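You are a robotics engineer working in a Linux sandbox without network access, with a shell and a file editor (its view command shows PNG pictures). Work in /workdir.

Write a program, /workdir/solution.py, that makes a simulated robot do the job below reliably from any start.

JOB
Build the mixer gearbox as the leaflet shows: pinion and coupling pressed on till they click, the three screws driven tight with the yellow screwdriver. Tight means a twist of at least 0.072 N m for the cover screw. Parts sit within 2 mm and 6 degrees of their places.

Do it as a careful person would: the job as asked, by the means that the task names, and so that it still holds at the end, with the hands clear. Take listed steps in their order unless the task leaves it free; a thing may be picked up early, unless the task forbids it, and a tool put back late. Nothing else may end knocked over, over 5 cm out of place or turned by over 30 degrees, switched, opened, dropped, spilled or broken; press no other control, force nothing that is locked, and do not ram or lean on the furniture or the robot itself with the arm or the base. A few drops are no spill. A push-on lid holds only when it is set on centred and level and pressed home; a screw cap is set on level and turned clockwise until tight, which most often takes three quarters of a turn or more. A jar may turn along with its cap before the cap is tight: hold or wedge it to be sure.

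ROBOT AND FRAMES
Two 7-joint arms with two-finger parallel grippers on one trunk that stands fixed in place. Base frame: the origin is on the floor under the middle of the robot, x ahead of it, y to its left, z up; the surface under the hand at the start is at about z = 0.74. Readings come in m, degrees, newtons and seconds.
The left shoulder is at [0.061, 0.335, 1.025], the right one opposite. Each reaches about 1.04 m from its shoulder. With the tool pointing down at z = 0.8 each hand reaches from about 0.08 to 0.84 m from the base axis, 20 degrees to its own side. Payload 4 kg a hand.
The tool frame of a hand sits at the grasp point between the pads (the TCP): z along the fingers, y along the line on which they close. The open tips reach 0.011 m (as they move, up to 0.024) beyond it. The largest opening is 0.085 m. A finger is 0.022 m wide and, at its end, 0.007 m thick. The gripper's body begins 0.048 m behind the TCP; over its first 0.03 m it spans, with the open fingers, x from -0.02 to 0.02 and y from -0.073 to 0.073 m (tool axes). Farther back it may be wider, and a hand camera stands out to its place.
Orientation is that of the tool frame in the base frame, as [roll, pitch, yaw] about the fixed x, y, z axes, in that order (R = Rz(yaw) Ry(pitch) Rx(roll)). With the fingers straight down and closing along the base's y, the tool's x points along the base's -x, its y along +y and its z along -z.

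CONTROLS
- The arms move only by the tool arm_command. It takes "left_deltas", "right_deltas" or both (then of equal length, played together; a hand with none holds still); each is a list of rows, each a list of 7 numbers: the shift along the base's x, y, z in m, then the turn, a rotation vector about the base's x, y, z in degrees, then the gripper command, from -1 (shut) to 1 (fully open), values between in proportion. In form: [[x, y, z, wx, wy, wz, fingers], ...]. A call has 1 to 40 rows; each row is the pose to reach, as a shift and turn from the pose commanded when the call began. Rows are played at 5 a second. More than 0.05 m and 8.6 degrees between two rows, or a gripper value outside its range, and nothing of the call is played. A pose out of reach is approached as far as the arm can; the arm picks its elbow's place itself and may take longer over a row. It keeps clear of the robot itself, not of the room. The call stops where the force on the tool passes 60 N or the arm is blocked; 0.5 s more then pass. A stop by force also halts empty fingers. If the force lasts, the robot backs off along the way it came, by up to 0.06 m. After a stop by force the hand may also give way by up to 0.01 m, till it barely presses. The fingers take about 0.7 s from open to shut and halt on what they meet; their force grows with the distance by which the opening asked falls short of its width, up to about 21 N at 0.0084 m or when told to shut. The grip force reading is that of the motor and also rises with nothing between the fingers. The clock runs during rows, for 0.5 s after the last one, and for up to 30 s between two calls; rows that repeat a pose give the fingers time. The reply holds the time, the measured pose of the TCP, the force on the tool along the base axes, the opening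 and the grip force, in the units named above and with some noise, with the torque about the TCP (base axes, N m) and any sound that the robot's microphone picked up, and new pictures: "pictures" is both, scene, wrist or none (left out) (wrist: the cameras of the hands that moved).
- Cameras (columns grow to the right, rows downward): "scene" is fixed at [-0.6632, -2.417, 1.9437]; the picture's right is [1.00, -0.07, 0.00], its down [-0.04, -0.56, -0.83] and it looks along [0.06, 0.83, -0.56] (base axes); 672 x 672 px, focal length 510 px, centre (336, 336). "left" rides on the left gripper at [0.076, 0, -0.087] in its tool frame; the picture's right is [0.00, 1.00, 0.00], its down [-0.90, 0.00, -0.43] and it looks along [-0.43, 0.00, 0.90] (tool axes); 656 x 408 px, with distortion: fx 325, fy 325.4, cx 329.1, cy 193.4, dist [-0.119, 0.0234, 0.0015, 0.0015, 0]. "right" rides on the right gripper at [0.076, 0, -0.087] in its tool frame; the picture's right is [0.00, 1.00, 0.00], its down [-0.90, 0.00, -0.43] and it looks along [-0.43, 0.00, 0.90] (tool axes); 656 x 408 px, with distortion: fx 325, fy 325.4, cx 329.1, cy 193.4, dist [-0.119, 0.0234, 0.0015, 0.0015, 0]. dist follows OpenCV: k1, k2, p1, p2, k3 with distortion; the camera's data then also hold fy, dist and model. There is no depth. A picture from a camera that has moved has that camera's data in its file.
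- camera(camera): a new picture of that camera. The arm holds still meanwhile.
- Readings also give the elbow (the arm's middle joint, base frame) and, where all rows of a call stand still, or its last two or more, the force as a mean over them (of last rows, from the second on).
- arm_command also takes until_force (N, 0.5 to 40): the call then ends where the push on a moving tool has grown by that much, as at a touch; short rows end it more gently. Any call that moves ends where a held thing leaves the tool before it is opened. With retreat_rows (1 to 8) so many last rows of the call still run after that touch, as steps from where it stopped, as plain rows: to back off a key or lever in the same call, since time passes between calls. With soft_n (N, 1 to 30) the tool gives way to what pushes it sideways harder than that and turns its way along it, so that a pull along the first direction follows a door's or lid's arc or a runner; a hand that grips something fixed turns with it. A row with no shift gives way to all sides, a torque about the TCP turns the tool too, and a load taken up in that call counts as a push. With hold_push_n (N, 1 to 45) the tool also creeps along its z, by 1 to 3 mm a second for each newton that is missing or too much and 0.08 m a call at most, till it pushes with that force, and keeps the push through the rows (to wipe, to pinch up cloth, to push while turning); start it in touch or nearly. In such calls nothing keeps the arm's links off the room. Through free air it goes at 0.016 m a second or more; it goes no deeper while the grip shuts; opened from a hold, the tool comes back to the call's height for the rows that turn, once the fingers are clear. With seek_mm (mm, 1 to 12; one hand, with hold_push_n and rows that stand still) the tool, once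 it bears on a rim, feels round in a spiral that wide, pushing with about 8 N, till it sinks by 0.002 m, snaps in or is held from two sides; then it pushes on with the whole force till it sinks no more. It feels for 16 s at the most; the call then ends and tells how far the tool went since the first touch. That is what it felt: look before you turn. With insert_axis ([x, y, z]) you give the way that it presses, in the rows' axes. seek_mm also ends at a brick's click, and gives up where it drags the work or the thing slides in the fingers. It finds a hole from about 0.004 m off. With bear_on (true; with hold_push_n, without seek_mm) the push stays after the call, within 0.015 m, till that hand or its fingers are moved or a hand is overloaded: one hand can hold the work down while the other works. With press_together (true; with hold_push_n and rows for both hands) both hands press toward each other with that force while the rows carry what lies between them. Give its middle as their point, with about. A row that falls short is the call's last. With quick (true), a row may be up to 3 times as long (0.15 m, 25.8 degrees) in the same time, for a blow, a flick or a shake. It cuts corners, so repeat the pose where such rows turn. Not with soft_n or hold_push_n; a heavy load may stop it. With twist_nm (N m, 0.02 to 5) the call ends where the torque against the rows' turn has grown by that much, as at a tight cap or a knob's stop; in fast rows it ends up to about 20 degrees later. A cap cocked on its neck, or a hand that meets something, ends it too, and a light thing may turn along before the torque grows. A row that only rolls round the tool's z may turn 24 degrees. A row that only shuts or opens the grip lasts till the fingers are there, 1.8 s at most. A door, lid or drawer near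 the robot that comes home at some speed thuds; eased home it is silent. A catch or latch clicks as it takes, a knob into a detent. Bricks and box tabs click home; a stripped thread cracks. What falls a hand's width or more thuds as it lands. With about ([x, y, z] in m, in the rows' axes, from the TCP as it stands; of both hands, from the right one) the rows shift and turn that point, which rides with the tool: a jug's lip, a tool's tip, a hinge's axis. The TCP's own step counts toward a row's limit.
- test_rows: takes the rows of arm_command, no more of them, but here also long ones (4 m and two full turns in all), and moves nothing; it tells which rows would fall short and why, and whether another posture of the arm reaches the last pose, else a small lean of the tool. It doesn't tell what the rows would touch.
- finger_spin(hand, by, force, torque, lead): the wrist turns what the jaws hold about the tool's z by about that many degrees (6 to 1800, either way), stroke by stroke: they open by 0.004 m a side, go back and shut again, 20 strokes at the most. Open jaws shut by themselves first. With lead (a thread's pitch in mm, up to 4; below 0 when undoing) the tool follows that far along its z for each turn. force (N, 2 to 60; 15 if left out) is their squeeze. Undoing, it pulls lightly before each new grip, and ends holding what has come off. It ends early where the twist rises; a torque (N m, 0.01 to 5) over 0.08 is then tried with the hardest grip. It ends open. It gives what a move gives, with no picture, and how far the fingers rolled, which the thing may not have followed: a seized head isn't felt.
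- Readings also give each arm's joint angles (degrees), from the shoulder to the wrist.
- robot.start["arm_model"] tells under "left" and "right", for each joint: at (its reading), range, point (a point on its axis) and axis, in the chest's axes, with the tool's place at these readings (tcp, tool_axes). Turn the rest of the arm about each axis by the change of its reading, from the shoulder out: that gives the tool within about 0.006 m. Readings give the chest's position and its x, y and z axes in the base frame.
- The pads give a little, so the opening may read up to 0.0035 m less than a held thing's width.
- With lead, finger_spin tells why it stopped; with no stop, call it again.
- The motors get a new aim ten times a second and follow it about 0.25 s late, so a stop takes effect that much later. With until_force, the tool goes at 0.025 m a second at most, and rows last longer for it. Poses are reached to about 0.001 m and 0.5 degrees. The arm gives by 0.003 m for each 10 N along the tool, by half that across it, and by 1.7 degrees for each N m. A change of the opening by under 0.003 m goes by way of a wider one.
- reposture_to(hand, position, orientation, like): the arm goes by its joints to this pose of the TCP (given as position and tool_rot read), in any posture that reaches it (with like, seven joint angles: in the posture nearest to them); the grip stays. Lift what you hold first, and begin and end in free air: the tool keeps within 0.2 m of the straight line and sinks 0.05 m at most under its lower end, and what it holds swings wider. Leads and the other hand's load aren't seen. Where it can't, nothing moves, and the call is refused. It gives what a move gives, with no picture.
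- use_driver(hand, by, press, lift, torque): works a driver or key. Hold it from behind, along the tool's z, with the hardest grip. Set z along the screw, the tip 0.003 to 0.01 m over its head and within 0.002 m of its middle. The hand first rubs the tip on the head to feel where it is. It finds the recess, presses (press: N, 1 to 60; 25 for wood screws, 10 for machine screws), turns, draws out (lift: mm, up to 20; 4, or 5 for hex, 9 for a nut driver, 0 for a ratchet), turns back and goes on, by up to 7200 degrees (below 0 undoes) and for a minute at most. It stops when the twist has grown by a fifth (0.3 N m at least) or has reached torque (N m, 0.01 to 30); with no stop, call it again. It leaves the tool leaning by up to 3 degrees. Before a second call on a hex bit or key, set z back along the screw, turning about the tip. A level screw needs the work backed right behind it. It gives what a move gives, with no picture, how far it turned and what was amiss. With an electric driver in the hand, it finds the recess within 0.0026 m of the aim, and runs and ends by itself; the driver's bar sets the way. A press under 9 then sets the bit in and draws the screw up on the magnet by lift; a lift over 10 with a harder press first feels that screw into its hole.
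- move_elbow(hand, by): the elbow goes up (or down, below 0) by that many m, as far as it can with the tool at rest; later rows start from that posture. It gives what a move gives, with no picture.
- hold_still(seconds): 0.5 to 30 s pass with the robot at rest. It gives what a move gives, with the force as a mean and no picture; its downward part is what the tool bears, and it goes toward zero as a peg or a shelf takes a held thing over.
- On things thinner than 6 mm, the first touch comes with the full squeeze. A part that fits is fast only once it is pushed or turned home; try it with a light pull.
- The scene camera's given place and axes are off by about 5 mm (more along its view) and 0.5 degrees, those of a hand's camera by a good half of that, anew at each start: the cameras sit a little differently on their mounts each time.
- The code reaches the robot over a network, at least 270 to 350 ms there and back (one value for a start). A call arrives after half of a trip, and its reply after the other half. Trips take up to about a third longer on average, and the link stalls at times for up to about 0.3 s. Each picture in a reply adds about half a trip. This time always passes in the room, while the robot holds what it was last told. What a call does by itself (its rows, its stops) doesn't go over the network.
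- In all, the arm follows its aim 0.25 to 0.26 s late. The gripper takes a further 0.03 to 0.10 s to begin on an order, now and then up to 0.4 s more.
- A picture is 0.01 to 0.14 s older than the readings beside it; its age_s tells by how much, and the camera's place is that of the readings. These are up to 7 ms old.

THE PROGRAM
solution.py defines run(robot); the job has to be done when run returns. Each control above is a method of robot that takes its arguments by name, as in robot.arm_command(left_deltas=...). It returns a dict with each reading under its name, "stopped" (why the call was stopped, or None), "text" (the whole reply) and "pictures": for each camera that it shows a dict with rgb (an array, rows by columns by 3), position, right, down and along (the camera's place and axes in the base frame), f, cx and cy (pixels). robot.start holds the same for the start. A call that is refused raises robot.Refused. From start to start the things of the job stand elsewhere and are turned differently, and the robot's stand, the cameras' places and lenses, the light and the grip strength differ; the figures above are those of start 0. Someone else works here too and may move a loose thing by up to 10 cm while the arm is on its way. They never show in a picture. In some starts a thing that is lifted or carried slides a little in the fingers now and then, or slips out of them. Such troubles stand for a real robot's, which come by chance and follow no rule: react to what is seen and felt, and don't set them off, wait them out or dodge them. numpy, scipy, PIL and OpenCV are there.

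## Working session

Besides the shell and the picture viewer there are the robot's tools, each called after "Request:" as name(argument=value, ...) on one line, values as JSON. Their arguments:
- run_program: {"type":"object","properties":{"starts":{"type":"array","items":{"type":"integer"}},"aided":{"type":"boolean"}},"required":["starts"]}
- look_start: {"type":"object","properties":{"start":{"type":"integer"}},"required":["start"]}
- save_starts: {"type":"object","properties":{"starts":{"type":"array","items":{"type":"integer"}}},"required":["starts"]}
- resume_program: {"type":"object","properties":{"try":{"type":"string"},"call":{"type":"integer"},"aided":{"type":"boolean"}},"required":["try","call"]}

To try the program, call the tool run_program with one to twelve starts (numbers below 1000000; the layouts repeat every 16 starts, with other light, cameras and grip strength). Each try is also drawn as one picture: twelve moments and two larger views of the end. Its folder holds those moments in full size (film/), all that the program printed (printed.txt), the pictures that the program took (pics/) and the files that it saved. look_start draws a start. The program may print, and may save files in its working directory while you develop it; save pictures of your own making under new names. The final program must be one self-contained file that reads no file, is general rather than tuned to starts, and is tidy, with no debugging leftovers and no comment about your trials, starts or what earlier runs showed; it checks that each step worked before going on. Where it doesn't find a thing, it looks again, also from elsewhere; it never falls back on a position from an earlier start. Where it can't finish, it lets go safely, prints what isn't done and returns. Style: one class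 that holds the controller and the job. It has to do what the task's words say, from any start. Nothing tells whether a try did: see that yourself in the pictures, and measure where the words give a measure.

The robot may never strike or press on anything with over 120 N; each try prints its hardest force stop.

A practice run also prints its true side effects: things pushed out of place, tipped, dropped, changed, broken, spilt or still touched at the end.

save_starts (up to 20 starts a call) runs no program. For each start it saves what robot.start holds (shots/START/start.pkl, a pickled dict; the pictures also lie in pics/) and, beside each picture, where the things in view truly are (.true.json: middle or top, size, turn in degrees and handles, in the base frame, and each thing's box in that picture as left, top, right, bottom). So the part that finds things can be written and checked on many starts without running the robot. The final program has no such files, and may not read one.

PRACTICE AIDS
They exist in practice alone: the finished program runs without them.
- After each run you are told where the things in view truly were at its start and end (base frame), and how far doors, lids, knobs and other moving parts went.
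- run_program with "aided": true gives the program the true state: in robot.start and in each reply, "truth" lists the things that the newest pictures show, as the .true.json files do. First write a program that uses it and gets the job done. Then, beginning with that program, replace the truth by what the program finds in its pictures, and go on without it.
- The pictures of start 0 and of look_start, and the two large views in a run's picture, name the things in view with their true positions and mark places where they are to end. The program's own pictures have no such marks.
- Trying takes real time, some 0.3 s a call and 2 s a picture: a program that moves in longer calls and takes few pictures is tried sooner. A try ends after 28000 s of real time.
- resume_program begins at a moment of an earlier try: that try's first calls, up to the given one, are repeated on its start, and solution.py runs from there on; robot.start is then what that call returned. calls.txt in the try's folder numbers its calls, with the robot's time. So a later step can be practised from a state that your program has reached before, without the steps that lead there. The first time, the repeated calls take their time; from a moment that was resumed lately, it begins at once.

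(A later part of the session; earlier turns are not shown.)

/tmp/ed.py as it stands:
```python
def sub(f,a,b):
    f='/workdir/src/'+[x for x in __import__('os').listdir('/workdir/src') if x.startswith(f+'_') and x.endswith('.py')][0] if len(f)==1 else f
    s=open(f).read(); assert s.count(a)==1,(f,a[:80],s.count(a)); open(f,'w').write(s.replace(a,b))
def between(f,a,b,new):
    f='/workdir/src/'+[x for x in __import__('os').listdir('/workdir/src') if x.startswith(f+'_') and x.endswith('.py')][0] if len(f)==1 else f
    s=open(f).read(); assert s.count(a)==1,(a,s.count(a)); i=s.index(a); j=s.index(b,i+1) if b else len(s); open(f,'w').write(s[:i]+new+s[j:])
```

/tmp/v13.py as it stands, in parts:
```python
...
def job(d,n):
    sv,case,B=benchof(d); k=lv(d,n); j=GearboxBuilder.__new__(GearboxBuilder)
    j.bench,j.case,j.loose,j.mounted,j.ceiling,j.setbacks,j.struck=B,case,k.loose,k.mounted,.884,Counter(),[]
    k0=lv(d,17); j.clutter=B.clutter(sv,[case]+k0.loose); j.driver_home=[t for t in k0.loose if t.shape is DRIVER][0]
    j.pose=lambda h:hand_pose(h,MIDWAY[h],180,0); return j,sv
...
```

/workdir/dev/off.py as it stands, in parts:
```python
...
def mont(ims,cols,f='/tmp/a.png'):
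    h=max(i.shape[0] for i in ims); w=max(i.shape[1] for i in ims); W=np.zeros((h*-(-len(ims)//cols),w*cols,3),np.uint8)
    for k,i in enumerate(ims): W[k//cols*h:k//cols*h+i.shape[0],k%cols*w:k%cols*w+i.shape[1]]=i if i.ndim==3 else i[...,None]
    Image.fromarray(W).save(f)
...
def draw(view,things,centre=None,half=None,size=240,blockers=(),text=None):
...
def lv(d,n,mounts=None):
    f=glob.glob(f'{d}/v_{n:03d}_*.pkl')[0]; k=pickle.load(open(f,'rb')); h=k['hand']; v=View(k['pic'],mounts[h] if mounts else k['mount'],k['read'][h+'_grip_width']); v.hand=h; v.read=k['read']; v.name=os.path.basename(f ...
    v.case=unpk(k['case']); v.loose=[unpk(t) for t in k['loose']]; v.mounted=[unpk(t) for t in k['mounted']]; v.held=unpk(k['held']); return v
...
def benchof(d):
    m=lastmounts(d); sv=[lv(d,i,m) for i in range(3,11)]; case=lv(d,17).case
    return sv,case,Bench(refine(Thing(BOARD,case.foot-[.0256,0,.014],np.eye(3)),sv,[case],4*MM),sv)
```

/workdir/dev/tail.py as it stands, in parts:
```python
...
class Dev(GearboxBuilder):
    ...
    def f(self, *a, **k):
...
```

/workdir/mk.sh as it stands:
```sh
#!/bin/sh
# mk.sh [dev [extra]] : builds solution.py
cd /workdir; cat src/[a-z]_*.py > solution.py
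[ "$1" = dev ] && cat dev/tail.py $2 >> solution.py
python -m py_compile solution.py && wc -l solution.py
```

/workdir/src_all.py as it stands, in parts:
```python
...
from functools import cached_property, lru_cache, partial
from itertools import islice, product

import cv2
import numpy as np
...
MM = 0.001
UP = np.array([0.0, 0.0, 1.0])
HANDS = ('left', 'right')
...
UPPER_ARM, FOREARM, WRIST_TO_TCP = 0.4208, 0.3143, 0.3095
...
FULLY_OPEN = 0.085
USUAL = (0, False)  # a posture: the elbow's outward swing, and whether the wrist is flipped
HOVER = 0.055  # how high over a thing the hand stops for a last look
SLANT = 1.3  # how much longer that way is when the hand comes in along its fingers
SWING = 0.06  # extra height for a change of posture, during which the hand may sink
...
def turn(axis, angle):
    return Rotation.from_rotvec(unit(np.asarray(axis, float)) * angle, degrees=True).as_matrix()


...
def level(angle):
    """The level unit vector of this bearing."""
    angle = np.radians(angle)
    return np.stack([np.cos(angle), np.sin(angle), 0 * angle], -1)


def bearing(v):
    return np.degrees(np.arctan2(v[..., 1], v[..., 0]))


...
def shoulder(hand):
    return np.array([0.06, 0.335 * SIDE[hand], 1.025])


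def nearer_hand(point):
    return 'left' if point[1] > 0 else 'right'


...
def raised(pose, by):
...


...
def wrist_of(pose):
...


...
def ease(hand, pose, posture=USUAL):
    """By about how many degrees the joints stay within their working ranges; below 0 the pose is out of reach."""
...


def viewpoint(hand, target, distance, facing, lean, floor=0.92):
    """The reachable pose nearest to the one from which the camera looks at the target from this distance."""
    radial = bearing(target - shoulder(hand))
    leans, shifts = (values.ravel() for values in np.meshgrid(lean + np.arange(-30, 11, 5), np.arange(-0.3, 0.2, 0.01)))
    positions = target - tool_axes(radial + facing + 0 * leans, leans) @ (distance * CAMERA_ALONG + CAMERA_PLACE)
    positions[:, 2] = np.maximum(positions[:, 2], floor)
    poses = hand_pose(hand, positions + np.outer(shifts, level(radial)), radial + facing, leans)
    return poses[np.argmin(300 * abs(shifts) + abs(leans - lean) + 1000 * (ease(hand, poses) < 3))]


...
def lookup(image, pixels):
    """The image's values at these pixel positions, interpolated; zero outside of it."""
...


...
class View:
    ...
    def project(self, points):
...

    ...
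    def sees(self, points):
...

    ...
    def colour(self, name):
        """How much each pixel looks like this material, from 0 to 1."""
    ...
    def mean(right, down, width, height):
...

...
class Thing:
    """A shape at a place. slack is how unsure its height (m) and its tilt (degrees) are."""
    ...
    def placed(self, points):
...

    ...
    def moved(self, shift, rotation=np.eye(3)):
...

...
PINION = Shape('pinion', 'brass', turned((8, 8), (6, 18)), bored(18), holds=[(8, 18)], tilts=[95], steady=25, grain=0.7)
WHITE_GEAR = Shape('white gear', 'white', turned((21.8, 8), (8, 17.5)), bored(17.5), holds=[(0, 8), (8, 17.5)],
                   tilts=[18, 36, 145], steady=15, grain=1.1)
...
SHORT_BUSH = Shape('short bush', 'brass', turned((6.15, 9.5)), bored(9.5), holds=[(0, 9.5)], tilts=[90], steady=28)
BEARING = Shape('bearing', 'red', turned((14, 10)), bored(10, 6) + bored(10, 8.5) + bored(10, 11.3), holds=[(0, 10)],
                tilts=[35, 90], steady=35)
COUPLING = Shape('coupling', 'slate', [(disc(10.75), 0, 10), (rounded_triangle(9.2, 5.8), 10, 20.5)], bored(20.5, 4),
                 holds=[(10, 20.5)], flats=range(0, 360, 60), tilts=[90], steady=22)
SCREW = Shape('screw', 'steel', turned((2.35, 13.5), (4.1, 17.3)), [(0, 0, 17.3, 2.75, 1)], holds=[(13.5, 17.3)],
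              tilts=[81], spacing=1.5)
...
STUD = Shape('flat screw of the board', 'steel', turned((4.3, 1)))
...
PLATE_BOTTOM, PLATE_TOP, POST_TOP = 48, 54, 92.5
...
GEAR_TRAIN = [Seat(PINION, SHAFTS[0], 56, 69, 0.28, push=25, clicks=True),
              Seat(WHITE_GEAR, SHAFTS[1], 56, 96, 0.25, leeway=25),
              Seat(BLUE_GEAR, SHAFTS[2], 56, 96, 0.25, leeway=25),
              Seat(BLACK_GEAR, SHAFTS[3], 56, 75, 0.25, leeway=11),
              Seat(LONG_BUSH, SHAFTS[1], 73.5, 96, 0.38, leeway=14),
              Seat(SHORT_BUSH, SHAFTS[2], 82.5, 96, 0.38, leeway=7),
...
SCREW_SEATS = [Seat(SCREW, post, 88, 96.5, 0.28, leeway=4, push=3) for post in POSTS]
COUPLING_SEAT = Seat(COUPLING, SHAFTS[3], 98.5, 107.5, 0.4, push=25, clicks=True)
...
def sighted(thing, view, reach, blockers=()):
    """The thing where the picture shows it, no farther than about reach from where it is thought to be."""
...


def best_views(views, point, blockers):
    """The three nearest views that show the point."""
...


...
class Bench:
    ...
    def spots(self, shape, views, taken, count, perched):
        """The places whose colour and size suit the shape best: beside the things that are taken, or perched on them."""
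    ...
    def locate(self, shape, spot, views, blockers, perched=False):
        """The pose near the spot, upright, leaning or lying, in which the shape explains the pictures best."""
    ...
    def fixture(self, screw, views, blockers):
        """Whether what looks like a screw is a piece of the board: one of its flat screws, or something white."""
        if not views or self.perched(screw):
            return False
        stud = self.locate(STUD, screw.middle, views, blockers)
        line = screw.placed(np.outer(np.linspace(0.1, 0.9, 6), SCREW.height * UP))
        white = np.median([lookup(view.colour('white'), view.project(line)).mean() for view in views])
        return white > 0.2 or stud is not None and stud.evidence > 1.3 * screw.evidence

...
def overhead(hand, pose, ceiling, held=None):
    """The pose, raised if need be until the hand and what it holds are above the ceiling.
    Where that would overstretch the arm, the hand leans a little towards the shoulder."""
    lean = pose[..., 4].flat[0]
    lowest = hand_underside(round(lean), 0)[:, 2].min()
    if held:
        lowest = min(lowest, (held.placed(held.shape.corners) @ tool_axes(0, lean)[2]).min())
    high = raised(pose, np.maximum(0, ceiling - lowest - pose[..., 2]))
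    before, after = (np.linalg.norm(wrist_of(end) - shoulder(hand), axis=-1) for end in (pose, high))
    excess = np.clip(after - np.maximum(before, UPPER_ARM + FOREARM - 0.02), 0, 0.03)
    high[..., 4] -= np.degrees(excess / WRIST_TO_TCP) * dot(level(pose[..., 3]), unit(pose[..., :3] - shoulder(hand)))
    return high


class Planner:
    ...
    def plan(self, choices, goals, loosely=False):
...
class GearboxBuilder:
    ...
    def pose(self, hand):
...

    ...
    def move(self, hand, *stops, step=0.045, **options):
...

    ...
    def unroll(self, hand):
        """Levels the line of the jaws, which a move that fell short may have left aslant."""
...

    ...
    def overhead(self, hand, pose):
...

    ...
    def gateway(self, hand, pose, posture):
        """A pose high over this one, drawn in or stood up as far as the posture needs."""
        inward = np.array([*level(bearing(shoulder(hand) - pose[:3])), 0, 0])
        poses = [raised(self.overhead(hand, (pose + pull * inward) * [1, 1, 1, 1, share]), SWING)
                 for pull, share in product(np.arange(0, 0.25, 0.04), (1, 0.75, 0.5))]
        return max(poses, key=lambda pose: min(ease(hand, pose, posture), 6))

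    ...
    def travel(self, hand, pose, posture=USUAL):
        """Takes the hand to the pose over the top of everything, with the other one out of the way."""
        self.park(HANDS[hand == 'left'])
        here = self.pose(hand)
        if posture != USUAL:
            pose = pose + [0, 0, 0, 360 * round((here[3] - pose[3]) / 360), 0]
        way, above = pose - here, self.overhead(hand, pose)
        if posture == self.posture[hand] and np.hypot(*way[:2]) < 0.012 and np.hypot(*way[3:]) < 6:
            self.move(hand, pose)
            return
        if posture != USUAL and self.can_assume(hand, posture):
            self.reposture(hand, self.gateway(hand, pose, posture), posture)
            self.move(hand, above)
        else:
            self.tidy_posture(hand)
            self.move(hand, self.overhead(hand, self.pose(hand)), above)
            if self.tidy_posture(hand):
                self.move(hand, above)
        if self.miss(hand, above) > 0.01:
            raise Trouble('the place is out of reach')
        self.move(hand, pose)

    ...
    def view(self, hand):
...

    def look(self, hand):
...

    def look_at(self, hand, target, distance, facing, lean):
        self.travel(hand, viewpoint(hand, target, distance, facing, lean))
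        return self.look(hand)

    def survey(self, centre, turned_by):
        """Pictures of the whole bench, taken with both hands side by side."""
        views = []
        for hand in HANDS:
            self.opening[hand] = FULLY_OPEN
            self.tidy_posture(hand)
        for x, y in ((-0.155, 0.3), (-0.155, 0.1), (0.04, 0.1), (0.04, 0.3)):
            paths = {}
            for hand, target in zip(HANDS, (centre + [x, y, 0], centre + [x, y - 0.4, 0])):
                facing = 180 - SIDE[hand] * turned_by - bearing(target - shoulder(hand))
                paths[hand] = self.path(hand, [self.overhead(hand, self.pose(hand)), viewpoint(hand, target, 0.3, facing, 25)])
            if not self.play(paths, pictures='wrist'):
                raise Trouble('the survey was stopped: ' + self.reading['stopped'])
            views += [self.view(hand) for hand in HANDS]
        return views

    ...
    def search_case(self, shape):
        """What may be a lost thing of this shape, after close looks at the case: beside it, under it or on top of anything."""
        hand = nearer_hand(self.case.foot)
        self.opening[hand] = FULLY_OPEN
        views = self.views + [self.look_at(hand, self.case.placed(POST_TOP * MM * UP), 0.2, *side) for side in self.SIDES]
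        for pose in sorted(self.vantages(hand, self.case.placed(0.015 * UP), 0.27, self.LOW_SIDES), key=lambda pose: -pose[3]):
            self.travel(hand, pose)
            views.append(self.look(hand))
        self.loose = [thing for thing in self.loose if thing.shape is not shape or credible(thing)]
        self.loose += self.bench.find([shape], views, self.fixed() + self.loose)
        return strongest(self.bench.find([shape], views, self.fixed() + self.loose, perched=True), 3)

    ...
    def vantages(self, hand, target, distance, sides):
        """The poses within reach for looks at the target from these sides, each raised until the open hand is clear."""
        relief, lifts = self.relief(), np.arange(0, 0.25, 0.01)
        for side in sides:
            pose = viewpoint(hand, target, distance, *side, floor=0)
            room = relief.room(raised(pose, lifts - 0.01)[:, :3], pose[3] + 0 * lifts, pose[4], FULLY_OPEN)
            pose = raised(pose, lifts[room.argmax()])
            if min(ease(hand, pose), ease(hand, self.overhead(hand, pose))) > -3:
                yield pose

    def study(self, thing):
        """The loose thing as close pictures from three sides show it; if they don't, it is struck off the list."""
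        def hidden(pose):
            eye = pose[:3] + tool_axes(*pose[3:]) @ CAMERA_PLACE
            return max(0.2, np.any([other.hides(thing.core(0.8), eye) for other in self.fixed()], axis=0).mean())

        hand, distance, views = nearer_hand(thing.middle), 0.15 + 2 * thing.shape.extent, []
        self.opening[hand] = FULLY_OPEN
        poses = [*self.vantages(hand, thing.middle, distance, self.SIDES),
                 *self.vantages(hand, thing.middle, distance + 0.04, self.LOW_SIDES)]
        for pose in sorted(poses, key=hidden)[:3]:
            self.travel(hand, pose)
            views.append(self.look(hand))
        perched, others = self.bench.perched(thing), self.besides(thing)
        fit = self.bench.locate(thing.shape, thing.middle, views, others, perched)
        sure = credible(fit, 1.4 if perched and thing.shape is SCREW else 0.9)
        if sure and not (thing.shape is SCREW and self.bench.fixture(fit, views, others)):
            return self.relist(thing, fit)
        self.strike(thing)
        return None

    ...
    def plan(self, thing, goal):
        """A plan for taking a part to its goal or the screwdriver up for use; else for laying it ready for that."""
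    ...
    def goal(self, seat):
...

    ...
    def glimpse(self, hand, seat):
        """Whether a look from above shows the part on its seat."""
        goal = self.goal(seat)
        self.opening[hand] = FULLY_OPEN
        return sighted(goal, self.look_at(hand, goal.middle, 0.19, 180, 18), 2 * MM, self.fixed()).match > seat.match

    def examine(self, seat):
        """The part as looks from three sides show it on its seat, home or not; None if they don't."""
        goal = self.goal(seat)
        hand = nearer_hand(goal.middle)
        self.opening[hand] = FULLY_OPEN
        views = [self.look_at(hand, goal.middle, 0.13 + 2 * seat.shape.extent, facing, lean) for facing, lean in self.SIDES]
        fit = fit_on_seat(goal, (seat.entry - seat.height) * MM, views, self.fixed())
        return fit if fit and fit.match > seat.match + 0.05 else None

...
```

```bash
cd /workdir; cat > /tmp/w4.py <<'E'
exec(open('/workdir/dev/off.py').read())
d='runs/025_start22'; sv,case,B=benchof(d); k=lv(d,17); base=[case]+[t for t in k.loose if t.shape is not SCREW]
p=np.array([0.701,-0.216,0.763])
sp=B.spots(SCREW,sv,base,16,False); print([(i,((s-p)*1000).round()) for i,s in enumerate(sp) if np.linalg.norm(s-p)<.03],len(sp))
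print([ (t.middle,t.match,t.evidence) for t in k.loose if t.shape is SCREW])
vs=best_views(sv,p,base); print([v.name for v in vs],[v.name for v in best_views(sv,p,[])])
for s in sp:
    if np.linalg.norm(s-p)<.03:
        vs=best_views(sv,s,base); f=B.locate(SCREW,s,vs,base); print([v.name for v in vs],f and ((f.middle-p)*1000,f.match,f.evidence, B.fixture(f,best_views(sv,f.middle,base),base)))
t=Thing(SCREW,np.array([*p[:2],.754]),np.eye(3))
mont([draw(v,[t,case],half=.05,size=400) for v in sv if v.sees(p)],3)
E
python /tmp/w4.py
```

```text
[(1, array([-0.,  1.,  4.])), (11, array([ 7., 27.,  4.])), (13, array([-8., 27.,  4.]))] 16
[(array([ 0.4954, -0.1444,  0.7488]), 0.0, 0.0)]
['010_find_bench-survey', '008_find_bench-survey'] ['010_find_bench-survey', '008_find_bench-survey', '007_find_bench-survey']
['010_find_bench-survey', '008_find_bench-survey', '007_find_bench-survey'] (array([-0.6736, -0.0864, -0.1747]), np.float64(0.4920559485065093), np.float64(6.1393195425470495), np.True_)
['010_find_bench-survey', '008_find_bench-survey'] (array([ 2.7378, 14.7201, -5.2281]), np.float64(0.1942541458901518), np.float64(1.321376558644669), np.True_)
['010_find_bench-survey', '008_find_bench-survey'] (array([ 7.3768, 28.0639, -5.1738]), np.float64(0.1575099456831521), np.float64(0.7885091608086308), False)
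```

View /tmp/a.png

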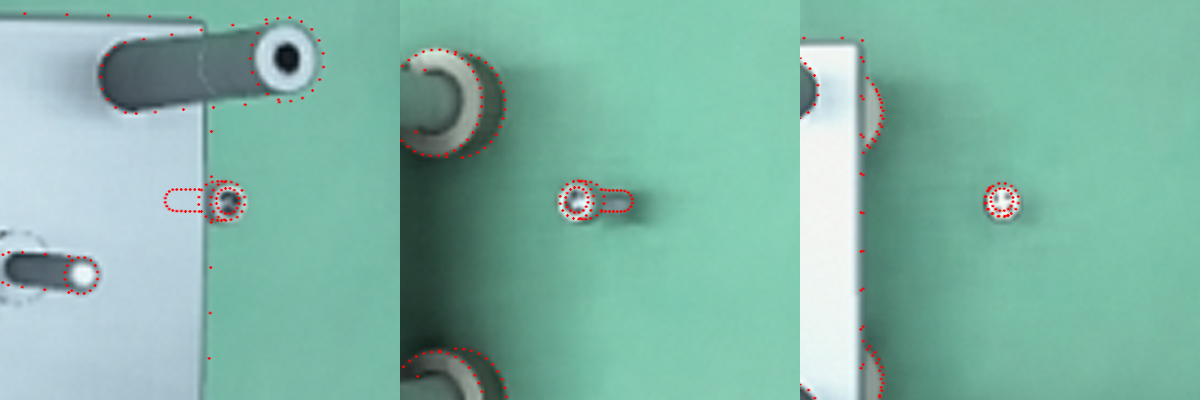

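```bash
cd /workdir; cat >> /tmp/w4.py <<'E'
s=sp[1]; vs=best_views(sv,s,base); f=B.locate(SCREW,s,vs,base)
for vv in (vs,vs[:2]):
    line=f.placed(np.outer(np.linspace(0.1,0.9,6),SCREW.height*UP)); st=B.locate(STUD,f.middle,vv,base)
    print([lookup(v.colour('white'),v.project(line)).mean() for v in vv], st.evidence, f.evidence)
E
python /tmp/w4.py | tail -2
```

```text
[np.float32(0.9439052), np.float32(0.0), np.float32(0.0)] 4.222265261597251 6.1393195425470495
[np.float32(0.9439052), np.float32(0.0)] 4.222265261597251 6.1393195425470495
```

```bash
cd /workdir; cat > /tmp/e5.py <<'E'
exec(open('/tmp/ed.py').read())
sub('e',"white = np.median([lookup(view.colour('white'), view.project(line)).mean() for view in views])","white = median_low(lookup(view.colour('white'), view.project(line)).mean() for view in views)")
sub('a',"from itertools import islice, product\n","from itertools import islice, product\nfrom statistics import median_low\n")
E
python /tmp/e5.py; ./mk.sh dev dev/x4.py
```

```text
2147 solution.py
```

Request:
run_program(starts=[48,49,55,58], aided=true)

```text
start 48: the program ran to its end; ended at 1042 s after 395 calls; force stops 0; side effects: none; picture: runs/028_start48/film.png
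truly, at the start (base frame, m): white gear middle [0.492, 0.011, 0.763], turned 68.0 degrees; blue gear middle [0.468, 0.285, 0.767], turned 115.0 degrees; black gear middle [0.583, 0.326, 0.78], turned -118.0 degrees; long bush middle [0.734, -0.055, 0.763], turned -89.0 degrees; ball bearing middle [0.43, 0.074, 0.745], turned -72.0 degrees; gearbox cover middle [0.641, -0.235, 0.772], turned 13.0 degrees; brass pinion middle [0.568, -0.083, 0.763], turned -55.0 degrees; cover screw middle [0.765, -0.139, 0.763], turned 7.0 degrees; cover screw middle [0.515, 0.065, 0.763], turned 179.0 degrees; cover screw middle [0.76, -0.204, 0.763], turned 28.0 degrees; drive coupling middle [0.462, 0.153, 0.764], turned 168.0 degrees; cross screwdriver middle [0.51, -0.265, 0.769], turned -90.0 degrees; gear case middle [0.64, 0.0, 0.802], turned -90.0 degrees; green work board middle [0.615, 0.0, 0.752], turned -90.0 degrees
truly, at the end (base frame, m): gearbox cover middle [0.64, -0.001, 0.855], turned -90.0 degrees; brass pinion middle [0.64, 0.052, 0.819], turned -115.0 degrees; cover screw middle [0.64, 0.075, 0.851], turned -178.0 degrees; drive coupling middle [0.462, 0.153, 0.764], turned 168.0 degrees; cross screwdriver middle [0.51, -0.265, 0.769], turned -90.0 degrees
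Trouble: dropped on purpose.
Trouble: the place is out of reach.
Trouble: the place is out of reach.
Trouble: the place is out of reach.
Trouble: the place is out of reach.
Trouble: the place is out of reach.
Trouble: the place is out of reach.
Trouble: the place is out of reach.
Trouble: the place is out of reach.
Not done: mounting the screw, driving the screws tight, mounting the coupling, laying the screwdriver back.

start 49: the program ran to its end; ended at 1298 s after 514 calls; force stops 0; side effects: none; picture: runs/028_start49/film.png
truly, at the start (base frame, m): white gear middle [0.676, 0.207, 0.763], turned -105.0 degrees; blue gear middle [0.401, 0.262, 0.767], turned -85.0 degrees; black gear middle [0.651, 0.306, 0.78], turned -29.0 degrees; long bush middle [0.589, 0.399, 0.763], turned -45.0 degrees; short bush middle [0.394, -0.112, 0.746], turned -90.0 degrees; ball bearing middle [0.5, 0.251, 0.759], turned 25.0 degrees; gearbox cover middle [0.653, -0.185, 0.772], turned 12.0 degrees; brass pinion middle [0.547, 0.387, 0.763], turned 38.0 degrees; cover screw middle [0.541, 0.171, 0.763], turned 23.0 degrees; cover screw middle [0.696, -0.033, 0.763], turned -176.0 degrees; cover screw middle [0.469, -0.091, 0.763], turned -51.0 degrees; drive coupling middle [0.505, 0.126, 0.764], turned 53.0 degrees; cross screwdriver middle [0.46, -0.215, 0.769], turned -90.0 degrees; gear case middle [0.59, 0.05, 0.802], turned -90.0 degrees
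truly, at the end (base frame, m): black gear middle [0.59, 0.003, 0.836], turned -83.0 degrees; gearbox cover middle [0.59, 0.049, 0.855], turned -90.0 degrees; cover screw middle [0.624, -0.02, 0.851], turned 22.0 degrees; cover screw middle [0.556, -0.02, 0.851], turned -177.0 degrees; drive coupling middle [0.589, 0.006, 0.863], turned 110.0 degrees; cross screwdriver middle [0.46, -0.215, 0.769], turned -90.0 degrees
Trouble: dropped on purpose.
Trouble: the fingers did not close on the white gear.
Trouble: dropped on purpose.
Trouble: tucked on purpose.
Trouble: the place is out of reach.
The gearbox is built.

start 55: the program ran to its end; ended at 1420 s after 536 calls; force stops 0; side effects: none; picture: runs/028_start55/film.png
truly, at the start (base frame, m): white gear middle [0.463, 0.122, 0.763], turned -162.0 degrees; blue gear middle [0.383, 0.261, 0.754], turned 110.0 degrees; black gear middle [0.703, 0.271, 0.78], turned 65.0 degrees; long bush middle [0.691, -0.077, 0.763], turned 162.0 degrees; short bush middle [0.575, 0.299, 0.759], turned 154.0 degrees; ball bearing middle [0.408, -0.004, 0.759], turned -112.0 degrees; gearbox cover middle [0.625, -0.13, 0.772], turned -90.0 degrees; brass pinion middle [0.506, 0.213, 0.763], turned 38.0 degrees; cover screw middle [0.54, -0.013, 0.763], turned -168.0 degrees; cover screw middle [0.376, 0.034, 0.749], turned 110.0 degrees; cover screw middle [0.498, -0.16, 0.763], turned -105.0 degrees; drive coupling middle [0.7, -0.028, 0.764], turned 0.0 degrees; cross screwdriver middle [0.46, -0.165, 0.769], turned -90.0 degrees; gear case middle [0.59, 0.1, 0.802], turned -90.0 degrees; green work board middle [0.565, 0.1, 0.752], turned -90.0 degrees
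truly, at the end (base frame, m): gearbox cover middle [0.59, 0.099, 0.855], turned -90.0 degrees; brass pinion middle [0.59, 0.151, 0.819], turned 93.0 degrees; cover screw middle [0.59, 0.174, 0.851], turned -105.0 degrees
Trouble: dropped on purpose.
Trouble: the fingers did not close on the white gear.
Trouble: dropped on purpose.
Trouble: tucked on purpose.
The gearbox is built.

start 58: the program ran to its end; ended at 1319 s after 496 calls; force stops 0; side effects: none; picture: runs/028_start58/film.png
truly, at the start (base frame, m): white gear middle [0.355, 0.2, 0.763], turned -180.0 degrees; blue gear middle [0.357, 0.295, 0.767], turned -103.0 degrees; black gear middle [0.454, 0.33, 0.78], turned 77.0 degrees; long bush middle [0.559, 0.143, 0.763], turned -131.0 degrees; short bush middle [0.552, -0.076, 0.759], turned 63.0 degrees; ball bearing middle [0.464, 0.173, 0.759], turned -168.0 degrees; gearbox cover middle [0.565, -0.262, 0.768], turned -96.0 degrees; brass pinion middle [0.575, 0.043, 0.763], turned -21.0 degrees; cover screw middle [0.357, 0.048, 0.763], turned 77.0 degrees; cover screw middle [0.338, -0.085, 0.763], turned -85.0 degrees; cover screw middle [0.389, 0.061, 0.763], turned -51.0 degrees; drive coupling middle [0.406, -0.201, 0.764], turned -94.0 degrees; gear case middle [0.49, 0.05, 0.802], turned -90.0 degrees; cross screwdriver middle [0.36, -0.215, 0.769], turned -90.0 degrees; green work board middle [0.465, 0.05, 0.752], turned -90.0 degrees; leaflet middle [0.767, 0.082, 0.873], turned -96.0 degrees
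truly, at the end (base frame, m): gearbox cover middle [0.49, 0.05, 0.855], turned -90.0 degrees; brass pinion middle [0.49, 0.102, 0.819], turned -61.0 degrees; cover screw middle [0.49, 0.125, 0.851], turned 75.0 degrees; cross screwdriver middle [0.36, -0.215, 0.769], turned -90.0 degrees
Trouble: the white gear is not where it was seen.
Trouble: dropped on purpose.
Trouble: tucked on purpose.
Trouble: dropped on purpose.
Trouble: tucked on purpose.
The gearbox is built.
```

```bash
cd /workdir; for s in 48 49 55 58; do echo == $s; W=250 /tmp/L 028 $s | grep -E "DROP|TUCK|tuck|!!|near case|searched|studied|SLANT|examine|MOUNTED|set down|\?\?|END" | uniq | cut -c1-330; done
```

```text
== 48
 near case: short bush [68.7 28.2 5. ] tilt 0
 near case: brass pinion [-72.3 -82.8 9. ] tilt 0
MOUNTED pinion t139 rt225 #45
MOUNTED white gear t192 rt278 #68
MOUNTED blue gear t247 rt334 #92
MOUNTED black gear t302 rt380 #118
MOUNTED long bush t363 rt443 #144
 no tuck at [-37. -5.4 0. ]
 no tuck at [ -8.5 -61.2 0. ]
 no tuck at [ 5.1 -82.3 0. ]
 no tuck at [ -1.5 -76.8 0. ]
 no tuck at [ -6. -68.1 0. ]
 no tuck at [-50.8 -19.9 0. ]
MOUNTED short bush t459 rt574 #169
DROP bearing f0.87 [-27.8 -29.6 135.6]
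 !! mount #183 v29: dropped on purpose
 examine v32 bearing m0.16 e2.4 False fit-goal [ 0.2 -0.9 11.5] goal-truth err [104.3 -39.2 82. ] tilt 0/0
MOUNTED bearing t590 rt704 #219
 studied v45 cover at [ 0.8 -235.4 17.9] was e28.4 t3: m0.66 e33.1 err [ 0.9 -0.4 -0.6] tilt 3/3 
MOUNTED cover t670 rt789 #255
MOUNTED screw t734 rt885 #283
MOUNTED screw t785 rt969 #305
 !! study #309 v53: the place is out of reach
 !! study #320 v62: the place is out of reach
 !! study #331 v71: the place is out of reach
 !! study #342 v80: the place is out of reach
 !! study #353 v89: the place is out of reach
 !! study #364 v98: the place is out of reach
 !! study #375 v107: the place is out of reach
 !! study #392 v117: the place is out of reach
END t1042 rt1272
== 49
DROP pinion f0.86 [ -5.4 93.7 136.5]
 !! mount #39 v18: dropped on purpose
 examine v21 pinion m0.22 e3.4 False fit-goal [-0.4 0.1 0.4] goal-truth err [ 25. -103.6 55.2] tilt 0/0
MOUNTED pinion t213 rt281 #75
 !! grasp #84 v31: the fingers did not close on the white gear
MOUNTED white gear t320 rt377 #117
DROP blue gear f0.82 [-32.9 32. 141.6]
 !! mount #131 v43: dropped on purpose
 examine v46 blue gear m0.09 e-0.6 False fit-goal [-1.5 1. 35. ] goal-truth err [ 32. -42.6 0.5] tilt 0/3
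 near case: blue gear [-32. 32.6 68.8] tilt 3
 searched case v64 blue gear ['[-33. 32.1 68.2] m0.52 e16.2 t0'] ground []
 studied v67 blue gear at [-33. 32.1 68.2] was e16.2 t0: m0.48 e15.6 err [-0.6 -0.8 -0.7] tilt 0/3 
MOUNTED blue gear t530 rt558 #207
MOUNTED black gear t572 rt595 #227
 grasp l111/35 SLANT w 12.2/12.1 open 26 held [-5. 0. 29.9] plan [-5.3 0. 29.9] q [-68 55 -65 91 18 51 70]
TUCK long bush [-43.3 -18.7 0. ] l212/35 SLANT
 !! mount #240 v71: tucked on purpose
 grasp r142/35 SLANT w 12.0/12.2 open 26 held [-8.2 -0. 29.6] plan [-5.3 -0. 29.9] q [ 68 32 21 104 36 28 -82]
 set down r109/34 [458.7 6.8 780.7]
MOUNTED long bush t748 rt761 #293
 studied v93 short bush at [-195.2 -162.3 -7.8] was e5.3 t90: m0.56 e8.2 err [ 0.7 -1.4 -0.6] tilt 91/90 
 set down r95/65 [434.3 186.6 775.7]
MOUNTED short bush t897 rt944 #348
 !! grasp #350 v104: the place is out of reach
MOUNTED bearing t1008 rt1129 #385
 studied v117 cover at [ 63.2 -235.2 17.3] was e35.7 t1: m0.69 e34.3 err [-0. -1.1 -1.4] tilt 0/0 
MOUNTED cover t1087 rt1239 #417
MOUNTED screw t1142 rt1321 #442
MOUNTED screw t1190 rt1392 #465
MOUNTED screw t1246 rt1471 #489
MOUNTED coupling t1290 rt1556 #511
END t1297 rt1563
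== 55
DROP pinion f0.76 [-20. 66.6 138.4]
 !! mount #38 v18: dropped on purpose
 examine v21 pinion m0.21 e3.0 False fit-goal [-0.8 0.4 -0. ] goal-truth err [ 19.5 -14.5 2.2] tilt 0/0
 near case: brass pinion [-19.5 66.5 62.8] tilt 0
 searched case v39 pinion ['[-19.7 67.2 63.2] m0.54 e12.0 t0'] ground []
 studied v42 pinion at [-19.7 67.2 63.2] was e12.0 t0: m0.51 e12.6 err [-0.8 0.8 0.6] tilt 0/0 
MOUNTED pinion t282 rt332 #109
 !! grasp #117 v43: the fingers did not close on the white gear
MOUNTED white gear t384 rt416 #144
 studied v56 blue gear at [-207.4 161. 0.4] was e14.5 t13: m0.55 e17.4 err [-0.8 0.2 0.7] tilt 12/13 
 set down r132/-2 [466.8 110.3 781.6]
MOUNTED blue gear t521 rt535 #196
MOUNTED black gear t577 rt597 #221
MOUNTED long bush t634 rt652 #243
MOUNTED short bush t707 rt737 #269
MOUNTED bearing t774 rt846 #294
 studied v78 cover at [ 34.7 -230.2 17.5] was e34.7 t0: m0.74 e36.9 err [-0.7 0.3 0.2] tilt 0/0 
MOUNTED cover t846 rt959 #326
MOUNTED screw t897 rt1046 #346
MOUNTED screw t953 rt1164 #367
DROP screw f0.89 [-55.2 -68.6 138.8]
 !! mount #380 v86: dropped on purpose
 examine v89 screw m0.10 e0.1 False fit-goal [-0.8 0.1 3.4] goal-truth err [-68.5 -0. -0.2] tilt 0/0
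 studied v100 screw at [ -97.1 -162.6 3.6] was e5.5 t81: m0.52 e8.6 err [0.1 0.3 0.7] tilt 82/80 
 set down l87/0 [550.3 -38.2 780.8]
 examine v104 screw m0.12 e0.4 False fit-goal [-0.4 0. 6.6] goal-truth err [-68.5 -0. -0.2] tilt 0/0
 studied v115 screw at [ -42.7 -142.1 3.8] was e4.7 t80: m0.45 e7.4 err [-0.5 0.2 0.5] tilt 83/80 
MOUNTED screw t1251 rt1549 #470
 grasp r245/35 SLANT w 25.9/25.4 open 39 held [-8.3 -2.3 30.5] plan [-8.7 -2.3 31.4] q [-14 70 -68 52 29 69 65]
TUCK coupling [-45.9 -15.3 0. ] r138/34 SLANT
 !! mount #485 v117: tucked on purpose
 grasp r139/35 SLANT w 25.8/25.4 open 39 held [-9.1 -2.3 31.8] plan [-8.7 -2.3 31.4] q [ 88 42 50 96 -7 30 -48]
 set down r109/35 [459.7 3.7 784.9]
MOUNTED coupling t1412 rt1769 #533
END t1420 rt1774
== 58
 near case: long bush [68.9 92. 9. ] tilt 0
MOUNTED pinion t125 rt211 #40
 studied v21 white gear at [-134.7 150.2 8.7] was e16.8 t0: m0.03 e-2.1 err [ 35.7 102.2 2.6] tilt 150/0 REJECTED
 !! relocate #53 v21: the white gear is not where it was seen
 near case: long bush [68.9 92. 9. ] tilt 0
MOUNTED white gear t244 rt315 #80
DROP blue gear f0.80 [-29.6 39.3 144.7]
 !! mount #95 v33: dropped on purpose
 examine v36 blue gear m0.09 e-0.5 False fit-goal [-0.1 -0.5 34.9] goal-truth err [ 31.1 -49. 2.3] tilt 0/2
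 near case: blue gear [-31.1 39. 67. ] tilt 2
 near case: long bush [68.9 92. 9. ] tilt 0
 searched case v54 blue gear ['[-31.6 40.4 67.6] m0.55 e16.4 t0'] ground []
 studied v57 blue gear at [-31.6 40.4 67.6] was e16.4 t0: m0.50 e16.2 err [-0. 0.9 0.8] tilt 0/2 
MOUNTED blue gear t462 rt499 #171
MOUNTED black gear t516 rt558 #195
MOUNTED long bush t562 rt608 #215
 no tuck at [ 32.4 -53.9 0. ]
 no tuck at [ 6.5 -82.2 0. ]
 no tuck at [-27.8 21.2 0. ]
 no tuck at [32.9 -2.8 0. ]
 grasp r273/45 SLANT w 12.3/12.2 open 26 held [-9.9 0. 28.3] plan [-10.9 0. 26.7] q [-16 64 -46 57 -2 84 106]
TUCK short bush [ -6.1 -89. 0. ] r246/45 SLANT
 !! mount #230 v63: tucked on purpose
 near case: short bush [ -5.1 -90. 5. ] tilt 0
 grasp r246/45 SLANT w 12.1/12.1 open 21 held [-12.4 -0. 26.3] plan [-10.9 -0. 26.7] q [-34 57 -66 97 7 46 81]
 set down r258/44 [585.3 -10.6 780.5]
MOUNTED short bush t765 rt817 #280
MOUNTED bearing t816 rt911 #300
 studied v87 cover at [ 74.7 -312.4 14.9] was e27.5 t5: m0.67 e32.6 err [-0.1 1.4 0.3] tilt 6/5 
DROP cover f0.99 [ 1.5 -2.6 137.9]
 !! mount #322 v89: dropped on purpose
 examine v92 cover m0.69 e36.2 True fit-goal [ 3.3 -2.4 4.7] goal-truth err [-2.9 3. -4.7] tilt 0/9
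MOUNTED cover t946 rt1095 #361
 grasp r78/25 SLANT w 9.2/8.2 open 22 held [-7.1 -0. 33. ] plan [-6.5 -0. 33.2] q [ 82 44 28 74 5 74 -111]
TUCK screw [ 5.1 -91. 0. ] r236/24 SLANT
 !! mount #379 v102: tucked on purpose
 near case: cover screw [ 6.9 -91. 9. ] tilt 0
MOUNTED screw t1083 rt1290 #408
MOUNTED screw t1127 rt1364 #428
 grasp l301/25 SLANT w 8.8/8.2 open 22 held [ 0.7 -0. 33.3] plan [ 1. -0. 33.2] q [ 53 60 -1 36 19 100 -133]
 set down l286/24 [462.1 -91.1 783.7]
MOUNTED screw t1263 rt1580 #471
MOUNTED coupling t1312 rt1667 #493
END t1319 rt1673
```

```bash
cd /workdir; W=330 /tmp/L 028 48 | grep -n -B6 -m2 "out of reach$" | cut -c1-400; echo; W=330 /tmp/L 028 49 | grep -B8 -A8 "grasp #350"| cut -c1-400; cat > /tmp/w5.py <<'E'
exec(open('/tmp/v13.py').read().split("if __name__")[0])
j,sv=job('runs/028_start48',53); j.holding=dict.fromkeys(HANDS); j.opening={}
for t in j.loose:
    if t.shape is SCREW:
        h=nearer_hand(t.middle); print(t.middle,t.evidence,h); d=.15+2*t.shape.extent
        for side in j.SIDES+j.LOW_SIDES:
            p0=viewpoint(h,t.middle,d+.04*(side in j.LOW_SIDES),*side,floor=0); P=list(j.vantages(h,t.middle,d+.04*(side in j.LOW_SIDES),[side]))
            print(side,p0,ease(h,p0),ease(h,j.overhead(h,p0)),P and (P[0][2]-p0[2],ease(h,P[0]),ease(h,j.overhead(h,P[0]))))
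E
python /tmp/w5.py
```

```text
73- grasp r179/5 w 9.0/8.2 open 22 held [ 0.1 0. 35.8] plan [-1.3 0. 36.6] q [ 16 62 29 30 -26 87 7]
74- #299 t776 r {'push': 3, 'seek_mm': 3} [670.6 -70.4 877. ] F [0.4, 0.6, 1.1] w8.9 q [ 35 54 30 56 -25 70 0] row5 sank [-0.0001, -0.0001, -0.0001]']
75- insert r166/4 foot-goal [-0.2 0.1 -0.7] F [0.4, 0.6, 1.1] True
76- glimpse v52 m0.54 True err [ 0.3 0.3 -0.3] tilt 0/0 | case err [ 0.3 -0.2 0. ] tilt 0/0
77-MOUNTED screw t785 rt969 #305
78- #309 t795 r {} [ 732.6 -172.8 908.7] F [-0.5, -0.3, -0.2] w85.1 q [ 11 74 36 2 -42 108 -56] ['right hand out of reach, approached as far as the arm can: row 12 (row 12: joint 4 at its end (1 is at the shoulder); short by 0.002 m and 4.0 degrees)']
79: !! study #309 v53: the place is out of reach
80-stock river(-130,-266)t86_15 pling(-176,153)12 screw(125,-139)4
81- #320 t826 r {} [ 733.8 -173.2 910.4] F [0.5, 0.6, -0.3] w85.1 q [ 12 73 40 3 -45 108 -56] ['right hand out of reach, approached as far as the arm can: row 12 (row 12: joint 4 at its end (1 is at the shoulder); short by 0.002 m and 4.0 degrees)']
82: !! study #320 v62: the place is out of reach

stock cover(63,-235)36 river(-130,-267)t86_13 aring(-90,201)26 pling(-86,74)13 screw(-120,-141)7 screw(-49,121)6 screw(106,-82)6 bush(-145,131)11
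 seen v103 short bush m0.73 e8.0 err [-0.1 -0.2 -1. ] tilt 0/0
 grasp l201/0 w 12.6/12.2 open 26 held [-2.3 -0. 28.6] plan [ 0. -0. 27.1] q [ 25 23 5 105 -3 52 -19]
 #342 t887 l {'push': 8, 'seek_mm': 3} [591.5 41.4 863.7] F [0.3, 0.6, -0.1] w12.6 q [ 35 49 14 66 -11 66 -62] row5 sank [-0.0009, -0.0001, -0.0127]']
 insert l249/0 foot-goal [ 0. 0.6 -0.6] F [0.3, 0.6, -0.1] True
 glimpse v104 m0.61 True err [ 0. -0.6 -0.5] tilt 0/0 | case err [ 0. -0.6 -0.8] tilt 0/0
MOUNTED short bush t897 rt944 #348
 #350 t915 r {} [415.5 229.6 909.2] F [-0.3, 0.8, -0.7] w37.6 q [ 75 60 -14 68 76 82 -126] ['right hand out of reach, approached as far as the arm can: row 21 (row 21: the arm would meet the other arm; short by 0.039 m and 3.0 degrees)']
 !! grasp #350 v104: the place is out of reach
stock cover(63,-235)36 river(-130,-267)t86_13 aring(-90,201)26 pling(-86,74)13 screw(-120,-141)7 screw(-49,121)6 screw(106,-82)6
 seen v113 bearing m0.88 e18.3 err [-0.1 -0.8 -0.8] tilt 0/0
 grasp l220/0 w 27.7/27.9 open 42 held [ 0.1 -0. 27.3] plan [ 0. -0. 26.7] q [ 13 26 4 98 -2 55 -38]
 #376 t991 l {'push': 8, 'seek_mm': 3} [591.1 2.5 862.4] F [-7.7, 3.1, 9.3] w27.7 q [ 39 53 18 59 -15 71 -114] ['went: [0.0008, -0.0003, -0.0002]']
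 insert l302/0 foot-goal [ 0.5 -0.8 -0.2] F [-2.8, 0.8, 3.4] True
 glimpse v114 m0.85 True err [ 0.1 -0.6 -0.8] tilt 0/0 | case err [ 0. -0.6 -0.8] tilt 0/0
MOUNTED bearing t1008 rt1129 #385
 studied v117 cover at [ 63.2 -235.2 17.3] was e35.7 t1: m0.69 e34.3 err [-0. -1.1 -1.4] tilt 0/0 
[ 0.7656 -0.1396  0.7626] 0.0 right
(100, 0) [  0.745   -0.142    0.8284 115.4807   0.    ] 3.0908690927544917 -19.708741990982276 []
(180, 20) [  0.741   -0.1464   0.8233 195.4807  20.    ] 28.007318476783503 39.19298193147136 (np.float64(0.0), np.float64(28.007318476783503), np.float64(39.19298193147136))
(260, 0) [  0.7467  -0.1482   0.8284 275.4807   0.    ] 3.0908690927546374 -19.708741990982283 []
(45, -40) [  0.7281  -0.2058   0.8317  60.4807 -40.    ] 34.564218982300005 40.27987441639107 (np.float64(0.0), np.float64(34.564218982300005), np.float64(40.27987441639107))
(315, -40) [  0.6994  -0.102    0.8317 330.4807 -40.    ] 34.56421898230004 40.27987441639109 (np.float64(0.050000000000000044), np.float64(38.04283565256632), np.float64(40.27987441639109))
(110, -30) [  0.7067  -0.2026   0.8536 125.4807 -20.    ] 3.7898013668714654 -5.570289910385368 []
(250, -30) [  0.6827  -0.1158   0.8536 265.4807 -20.    ] 3.789801366871462 -5.570289910385508 []
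(80, -40) [  0.7536  -0.2207   0.8317  95.4807 -40.    ] 4.379619315199477 -3.656950877226798 []
(280, -40) [  0.7136  -0.0762   0.8317 295.4807 -40.    ] 4.379619315199324 -3.6569508772270822 []
(180, -30) [  0.6384  -0.1748   0.8536 195.4807 -20.    ] 6.449575314120246 4.818097039656848 (np.float64(0.0), np.float64(6.449575314120246), np.float64(4.818097039656848))
```

```bash
cd /workdir; cat > /tmp/e6.py <<'E'
exec(open('/tmp/ed.py').read())
sub('a','''    return poses[np.argmin(300 * abs(shifts) + abs(leans - lean) + 1000 * (ease(hand, poses) < 3))]
''','''    slack = np.minimum(ease(hand, poses), ease(hand, raised(poses, np.maximum(LOOKING_HEIGHT - poses[:, 2], 0))))
    return poses[np.argmin(300 * abs(shifts) + abs(leans - lean) + 1000 * (slack < 3))]


def drawn_in(hand, pose, by):
    return pose + np.multiply.outer(by, [*level(bearing(shoulder(hand) - pose[:3])), 0, 0])


def halfway(hand, start, end):
    """The pose between two others, drawn in towards the shoulder if the way would else overstretch the arm."""
    middles = drawn_in(hand, (start + end) / 2, np.arange(0, 0.2, 0.02))
    spans = np.linalg.norm(wrist_of(np.linspace(np.array([[start], [end]]), middles, 8)) - shoulder(hand), axis=-1)
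    return middles[np.argmin(np.maximum(spans.max((0, 1)), STRETCHED))]
''')
sub('a',"floor=0.92):","floor=LOOKING_HEIGHT):")
sub('a',"HOVER = 0.055","STRETCHED = UPPER_ARM + FOREARM - 0.02  # the distance from shoulder to wrist that is not to be passed without need\nLOOKING_HEIGHT = 0.92\nHOVER = 0.055")
sub('f',"np.maximum(before, UPPER_ARM + FOREARM - 0.02)","np.maximum(before, STRETCHED)")
between('g',"        inward = np.array([*level(bearing(shoulder(hand) - pose[:3])), 0, 0])","        return max(poses",'''        poses = [raised(self.overhead(hand, drawn_in(hand, pose, pull) * [1, 1, 1, 1, share]), SWING)
                 for pull, share in product(np.arange(0, 0.25, 0.04), (1, 0.75, 0.5))]
''')
sub('g','''            self.move(hand, self.overhead(hand, self.pose(hand)), above)
            if self.tidy''','''            start = self.overhead(hand, self.pose(hand))
            self.move(hand, start, halfway(hand, start, above), above)
            if self.tidy''')
between('g',"    def look_at(self","    def survey(",'''    def look_from(self, hand, pose):
        """A picture from this pose, or from as far as the open hand gets on its way there."""
        self.opening[hand] = FULLY_OPEN
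        try:
            self.travel(hand, pose)
        except Trouble:
            self.unroll(hand)
        return self.look(hand)

    def look_at(self, hand, target, distance, facing, lean):
        return self.look_from(hand, viewpoint(hand, target, distance, facing, lean))

''')
between('g',"        hand = nearer_hand(self.case.foot)\n","        self.loose = [thing for thing in self.loose if thing.shape is not shape or",'''        hand = nearer_hand(self.case.foot)
        poses = [viewpoint(hand, self.case.placed(POST_TOP * MM * UP), 0.2, *side) for side in self.SIDES]
        poses += self.vantages(hand, self.case.placed(0.015 * UP), 0.27, self.LOW_SIDES)
        views = self.views + [self.look_from(hand, pose) for pose in sorted(poses, key=lambda pose: pose[3])]
''')
between('g',"        hand, distance, views = nearer_hand(thing.middle)","        perched, others =",'''        hand, distance = nearer_hand(thing.middle), 0.15 + 2 * thing.shape.extent
        poses = [*self.vantages(hand, thing.middle, distance, self.SIDES),
                 *self.vantages(hand, thing.middle, distance + 0.04, self.LOW_SIDES)]
        views = [self.look_from(hand, pose) for pose in sorted(poses, key=hidden)[:3]]
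''')
sub('g','''        self.opening[hand] = FULLY_OPEN
        return sighted(goal''','''        return sighted(goal''')
sub('g','''        self.opening[hand] = FULLY_OPEN
        views = [self.look_at(hand, goal.middle''','''        views = [self.look_at(hand, goal.middle''')
sub('g',"if min(ease(hand, pose), ease(hand, self.overhead(hand, pose))) > -3:","if ease(hand, pose) > -3:")
E
python /tmp/e6.py; ./mk.sh; python /tmp/w5.py | cut -c1-200; cat > /tmp/w6.py <<'E'
exec(open('/tmp/v13.py').read().split("if __name__")[0])
cv2.setNumThreads(1)
d=sys.argv[1]
j,sv=job(d,17); j.clutter=np.zeros((0,3)); print(j.case.foot)
def lying(shape,p,h):
    t=Thing(shape,p,turn(UP,h)@turn([0,1,0],shape.tilts[0])); t=t.moved(p-t.middle); return t.moved(UP*(j.bench.top-t.placed(shape.corners)[:,2].min()))
ALL=GEAR_TRAIN+SCREW_SEATS+[COUPLING_SEAT]
for name,n,mk in (('pinion',0,lambda p:Thing(PINION,p,np.eye(3))),('white',1,lambda p:Thing(WHITE_GEAR,p,np.eye(3))),('short',5,lambda p:Thing(SHORT_BUSH,p,np.eye(3))),('bearing',6,lambda p:Thing(BEARING,p,np.eye(3))),('screw up',9,lambda p:Thing(SCREW,p,np.eye(3))),('screw 0',9,lambda p:lying(SCREW,p,0)),('screw 60',9,lambda p:lying(SCREW,p,60)),('coupling',11,lambda p:Thing(COUPLING,p,turn(UP,20)))):
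    s='%-9s'%name; j.mounted=[j.goal(q) for q in ALL[:n]]; t0=time.time()
    for side,base,dirn in (('near',(-45,-15),(-1,0)),('far',(45,-15),(1,0)),('end',(0,-85),(0,-1))):
        s+=' %s '%side
        for gap in (-32,-22,-12,-2,8,18,30):
            p=np.array([*j.case.foot[:2]+(np.array(base)+gap*np.array(dirn))*MM,j.bench.top]); t=mk(p); j.loose=[t]
            try: pl=j.plan(t,j.goal(ALL[n])); s+='s' if pl.take.slanting else 'V'
            except Crowded: s+='.'
    print(s,'%.0fs'%(time.time()-t0),flush=True)
E
(timeout 560 python /tmp/w6.py runs/028_start48 > /tmp/o1 2>&1 & timeout 560 python /tmp/w6.py runs/028_start58 > /tmp/o2 2>&1; wait); cat /tmp/o1 /tmp/o2
```

```text
2022 solution.py
[ 0.7656 -0.1396  0.7626] 0.0 right
(100, 0) [  0.716   -0.15     0.8284 115.4807   0.    ] 20.37104262278654 11.374200441501593 (np.float64(0.0), np.float64(20.37104262278654), np.float64(11.374200441501593))
(180, 20) [  0.741   -0.1464   0.8233 195.4807  20.    ] 28.007318476783503 39.19298193147136 (np.float64(0.0), np.float64(28.007318476783503), np.float64(39.19298193147136))
(260, 0) [  0.7178  -0.1562   0.8284 275.4807   0.    ] 20.37104262278654 11.3742004415016 (np.float64(0.0), np.float64(20.37104262278654), np.float64(11.3742004415016))
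(45, -40) [  0.7281  -0.2058   0.8317  60.4807 -40.    ] 34.564218982300005 40.27987441639107 (np.float64(0.0), np.float64(34.564218982300005), np.float64(40.27987441639107))
(315, -40) [  0.6994  -0.102    0.8317 330.4807 -40.    ] 34.56421898230004 40.27987441639109 (np.float64(0.050000000000000044), np.float64(38.04283565256632), np.float64(40.27987441639109))
(110, -30) [  0.6823  -0.2169   0.8491 125.4807 -25.    ] 12.642345156914352 5.521531780537877 (np.float64(0.0), np.float64(12.642345156914352), np.float64(5.521531780537877))
(250, -30) [  0.6544  -0.1161   0.8491 265.4807 -25.    ] 12.64234515691421 5.521531780537877 (np.float64(0.010000000000000009), np.float64(11.751415193629256), np.float64(5.52277092664476))
(80, -40) [  0.744   -0.2234   0.8317  95.4807 -40.    ] 10.574264104033137 4.545065975823807 (np.float64(0.0), np.float64(10.574264104033137), np.float64(4.545065975823807))
(280, -40) [  0.704   -0.0788   0.8317 295.4807 -40.    ] 10.574264104033137 4.545065975823661 (np.float64(0.06000000000000005), np.float64(6.561298990031496), np.float64(4.546902725939734))
(180, -30) [  0.6191  -0.1802   0.8536 195.4807 -20.    ] 17.807089670824546 11.272094202746274 (np.float64(0.0), np.float64(17.807089670824546), np.float64(11.272094202746274))
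[ 0.6403 -0.0002  0.754 ]
pinion    near ..sssVV far .....VV end ..sssVV 44s
white     near ...sssV far ......V end ...sssV 99s
short     near ..sssVV far .....VV end ...ssVV 115s
bearing   near .ssssVV far .....VV end ...ssVV 107s
screw up  near .sssVVV far .....VV end .sssVVV 88s
screw 0   near ....sVV far ......V end ....sVV 66s
[0.4901 0.051  0.754 ]
pinion    near ....sVV far ....sVV end ..sssVV 43s
white     near ....ssV far ....ssV end ...sssV 105s
short     near ....sVV far ....sVV end ..sssVV 128s
bearing   near ....sVV far ....sVV end ...ssVV 105s
screw up  near ...sVVV far ...sVVV end ..ssVVV 87s
screw 0   near ....sVV far .....VV end ....sVV 71s
```

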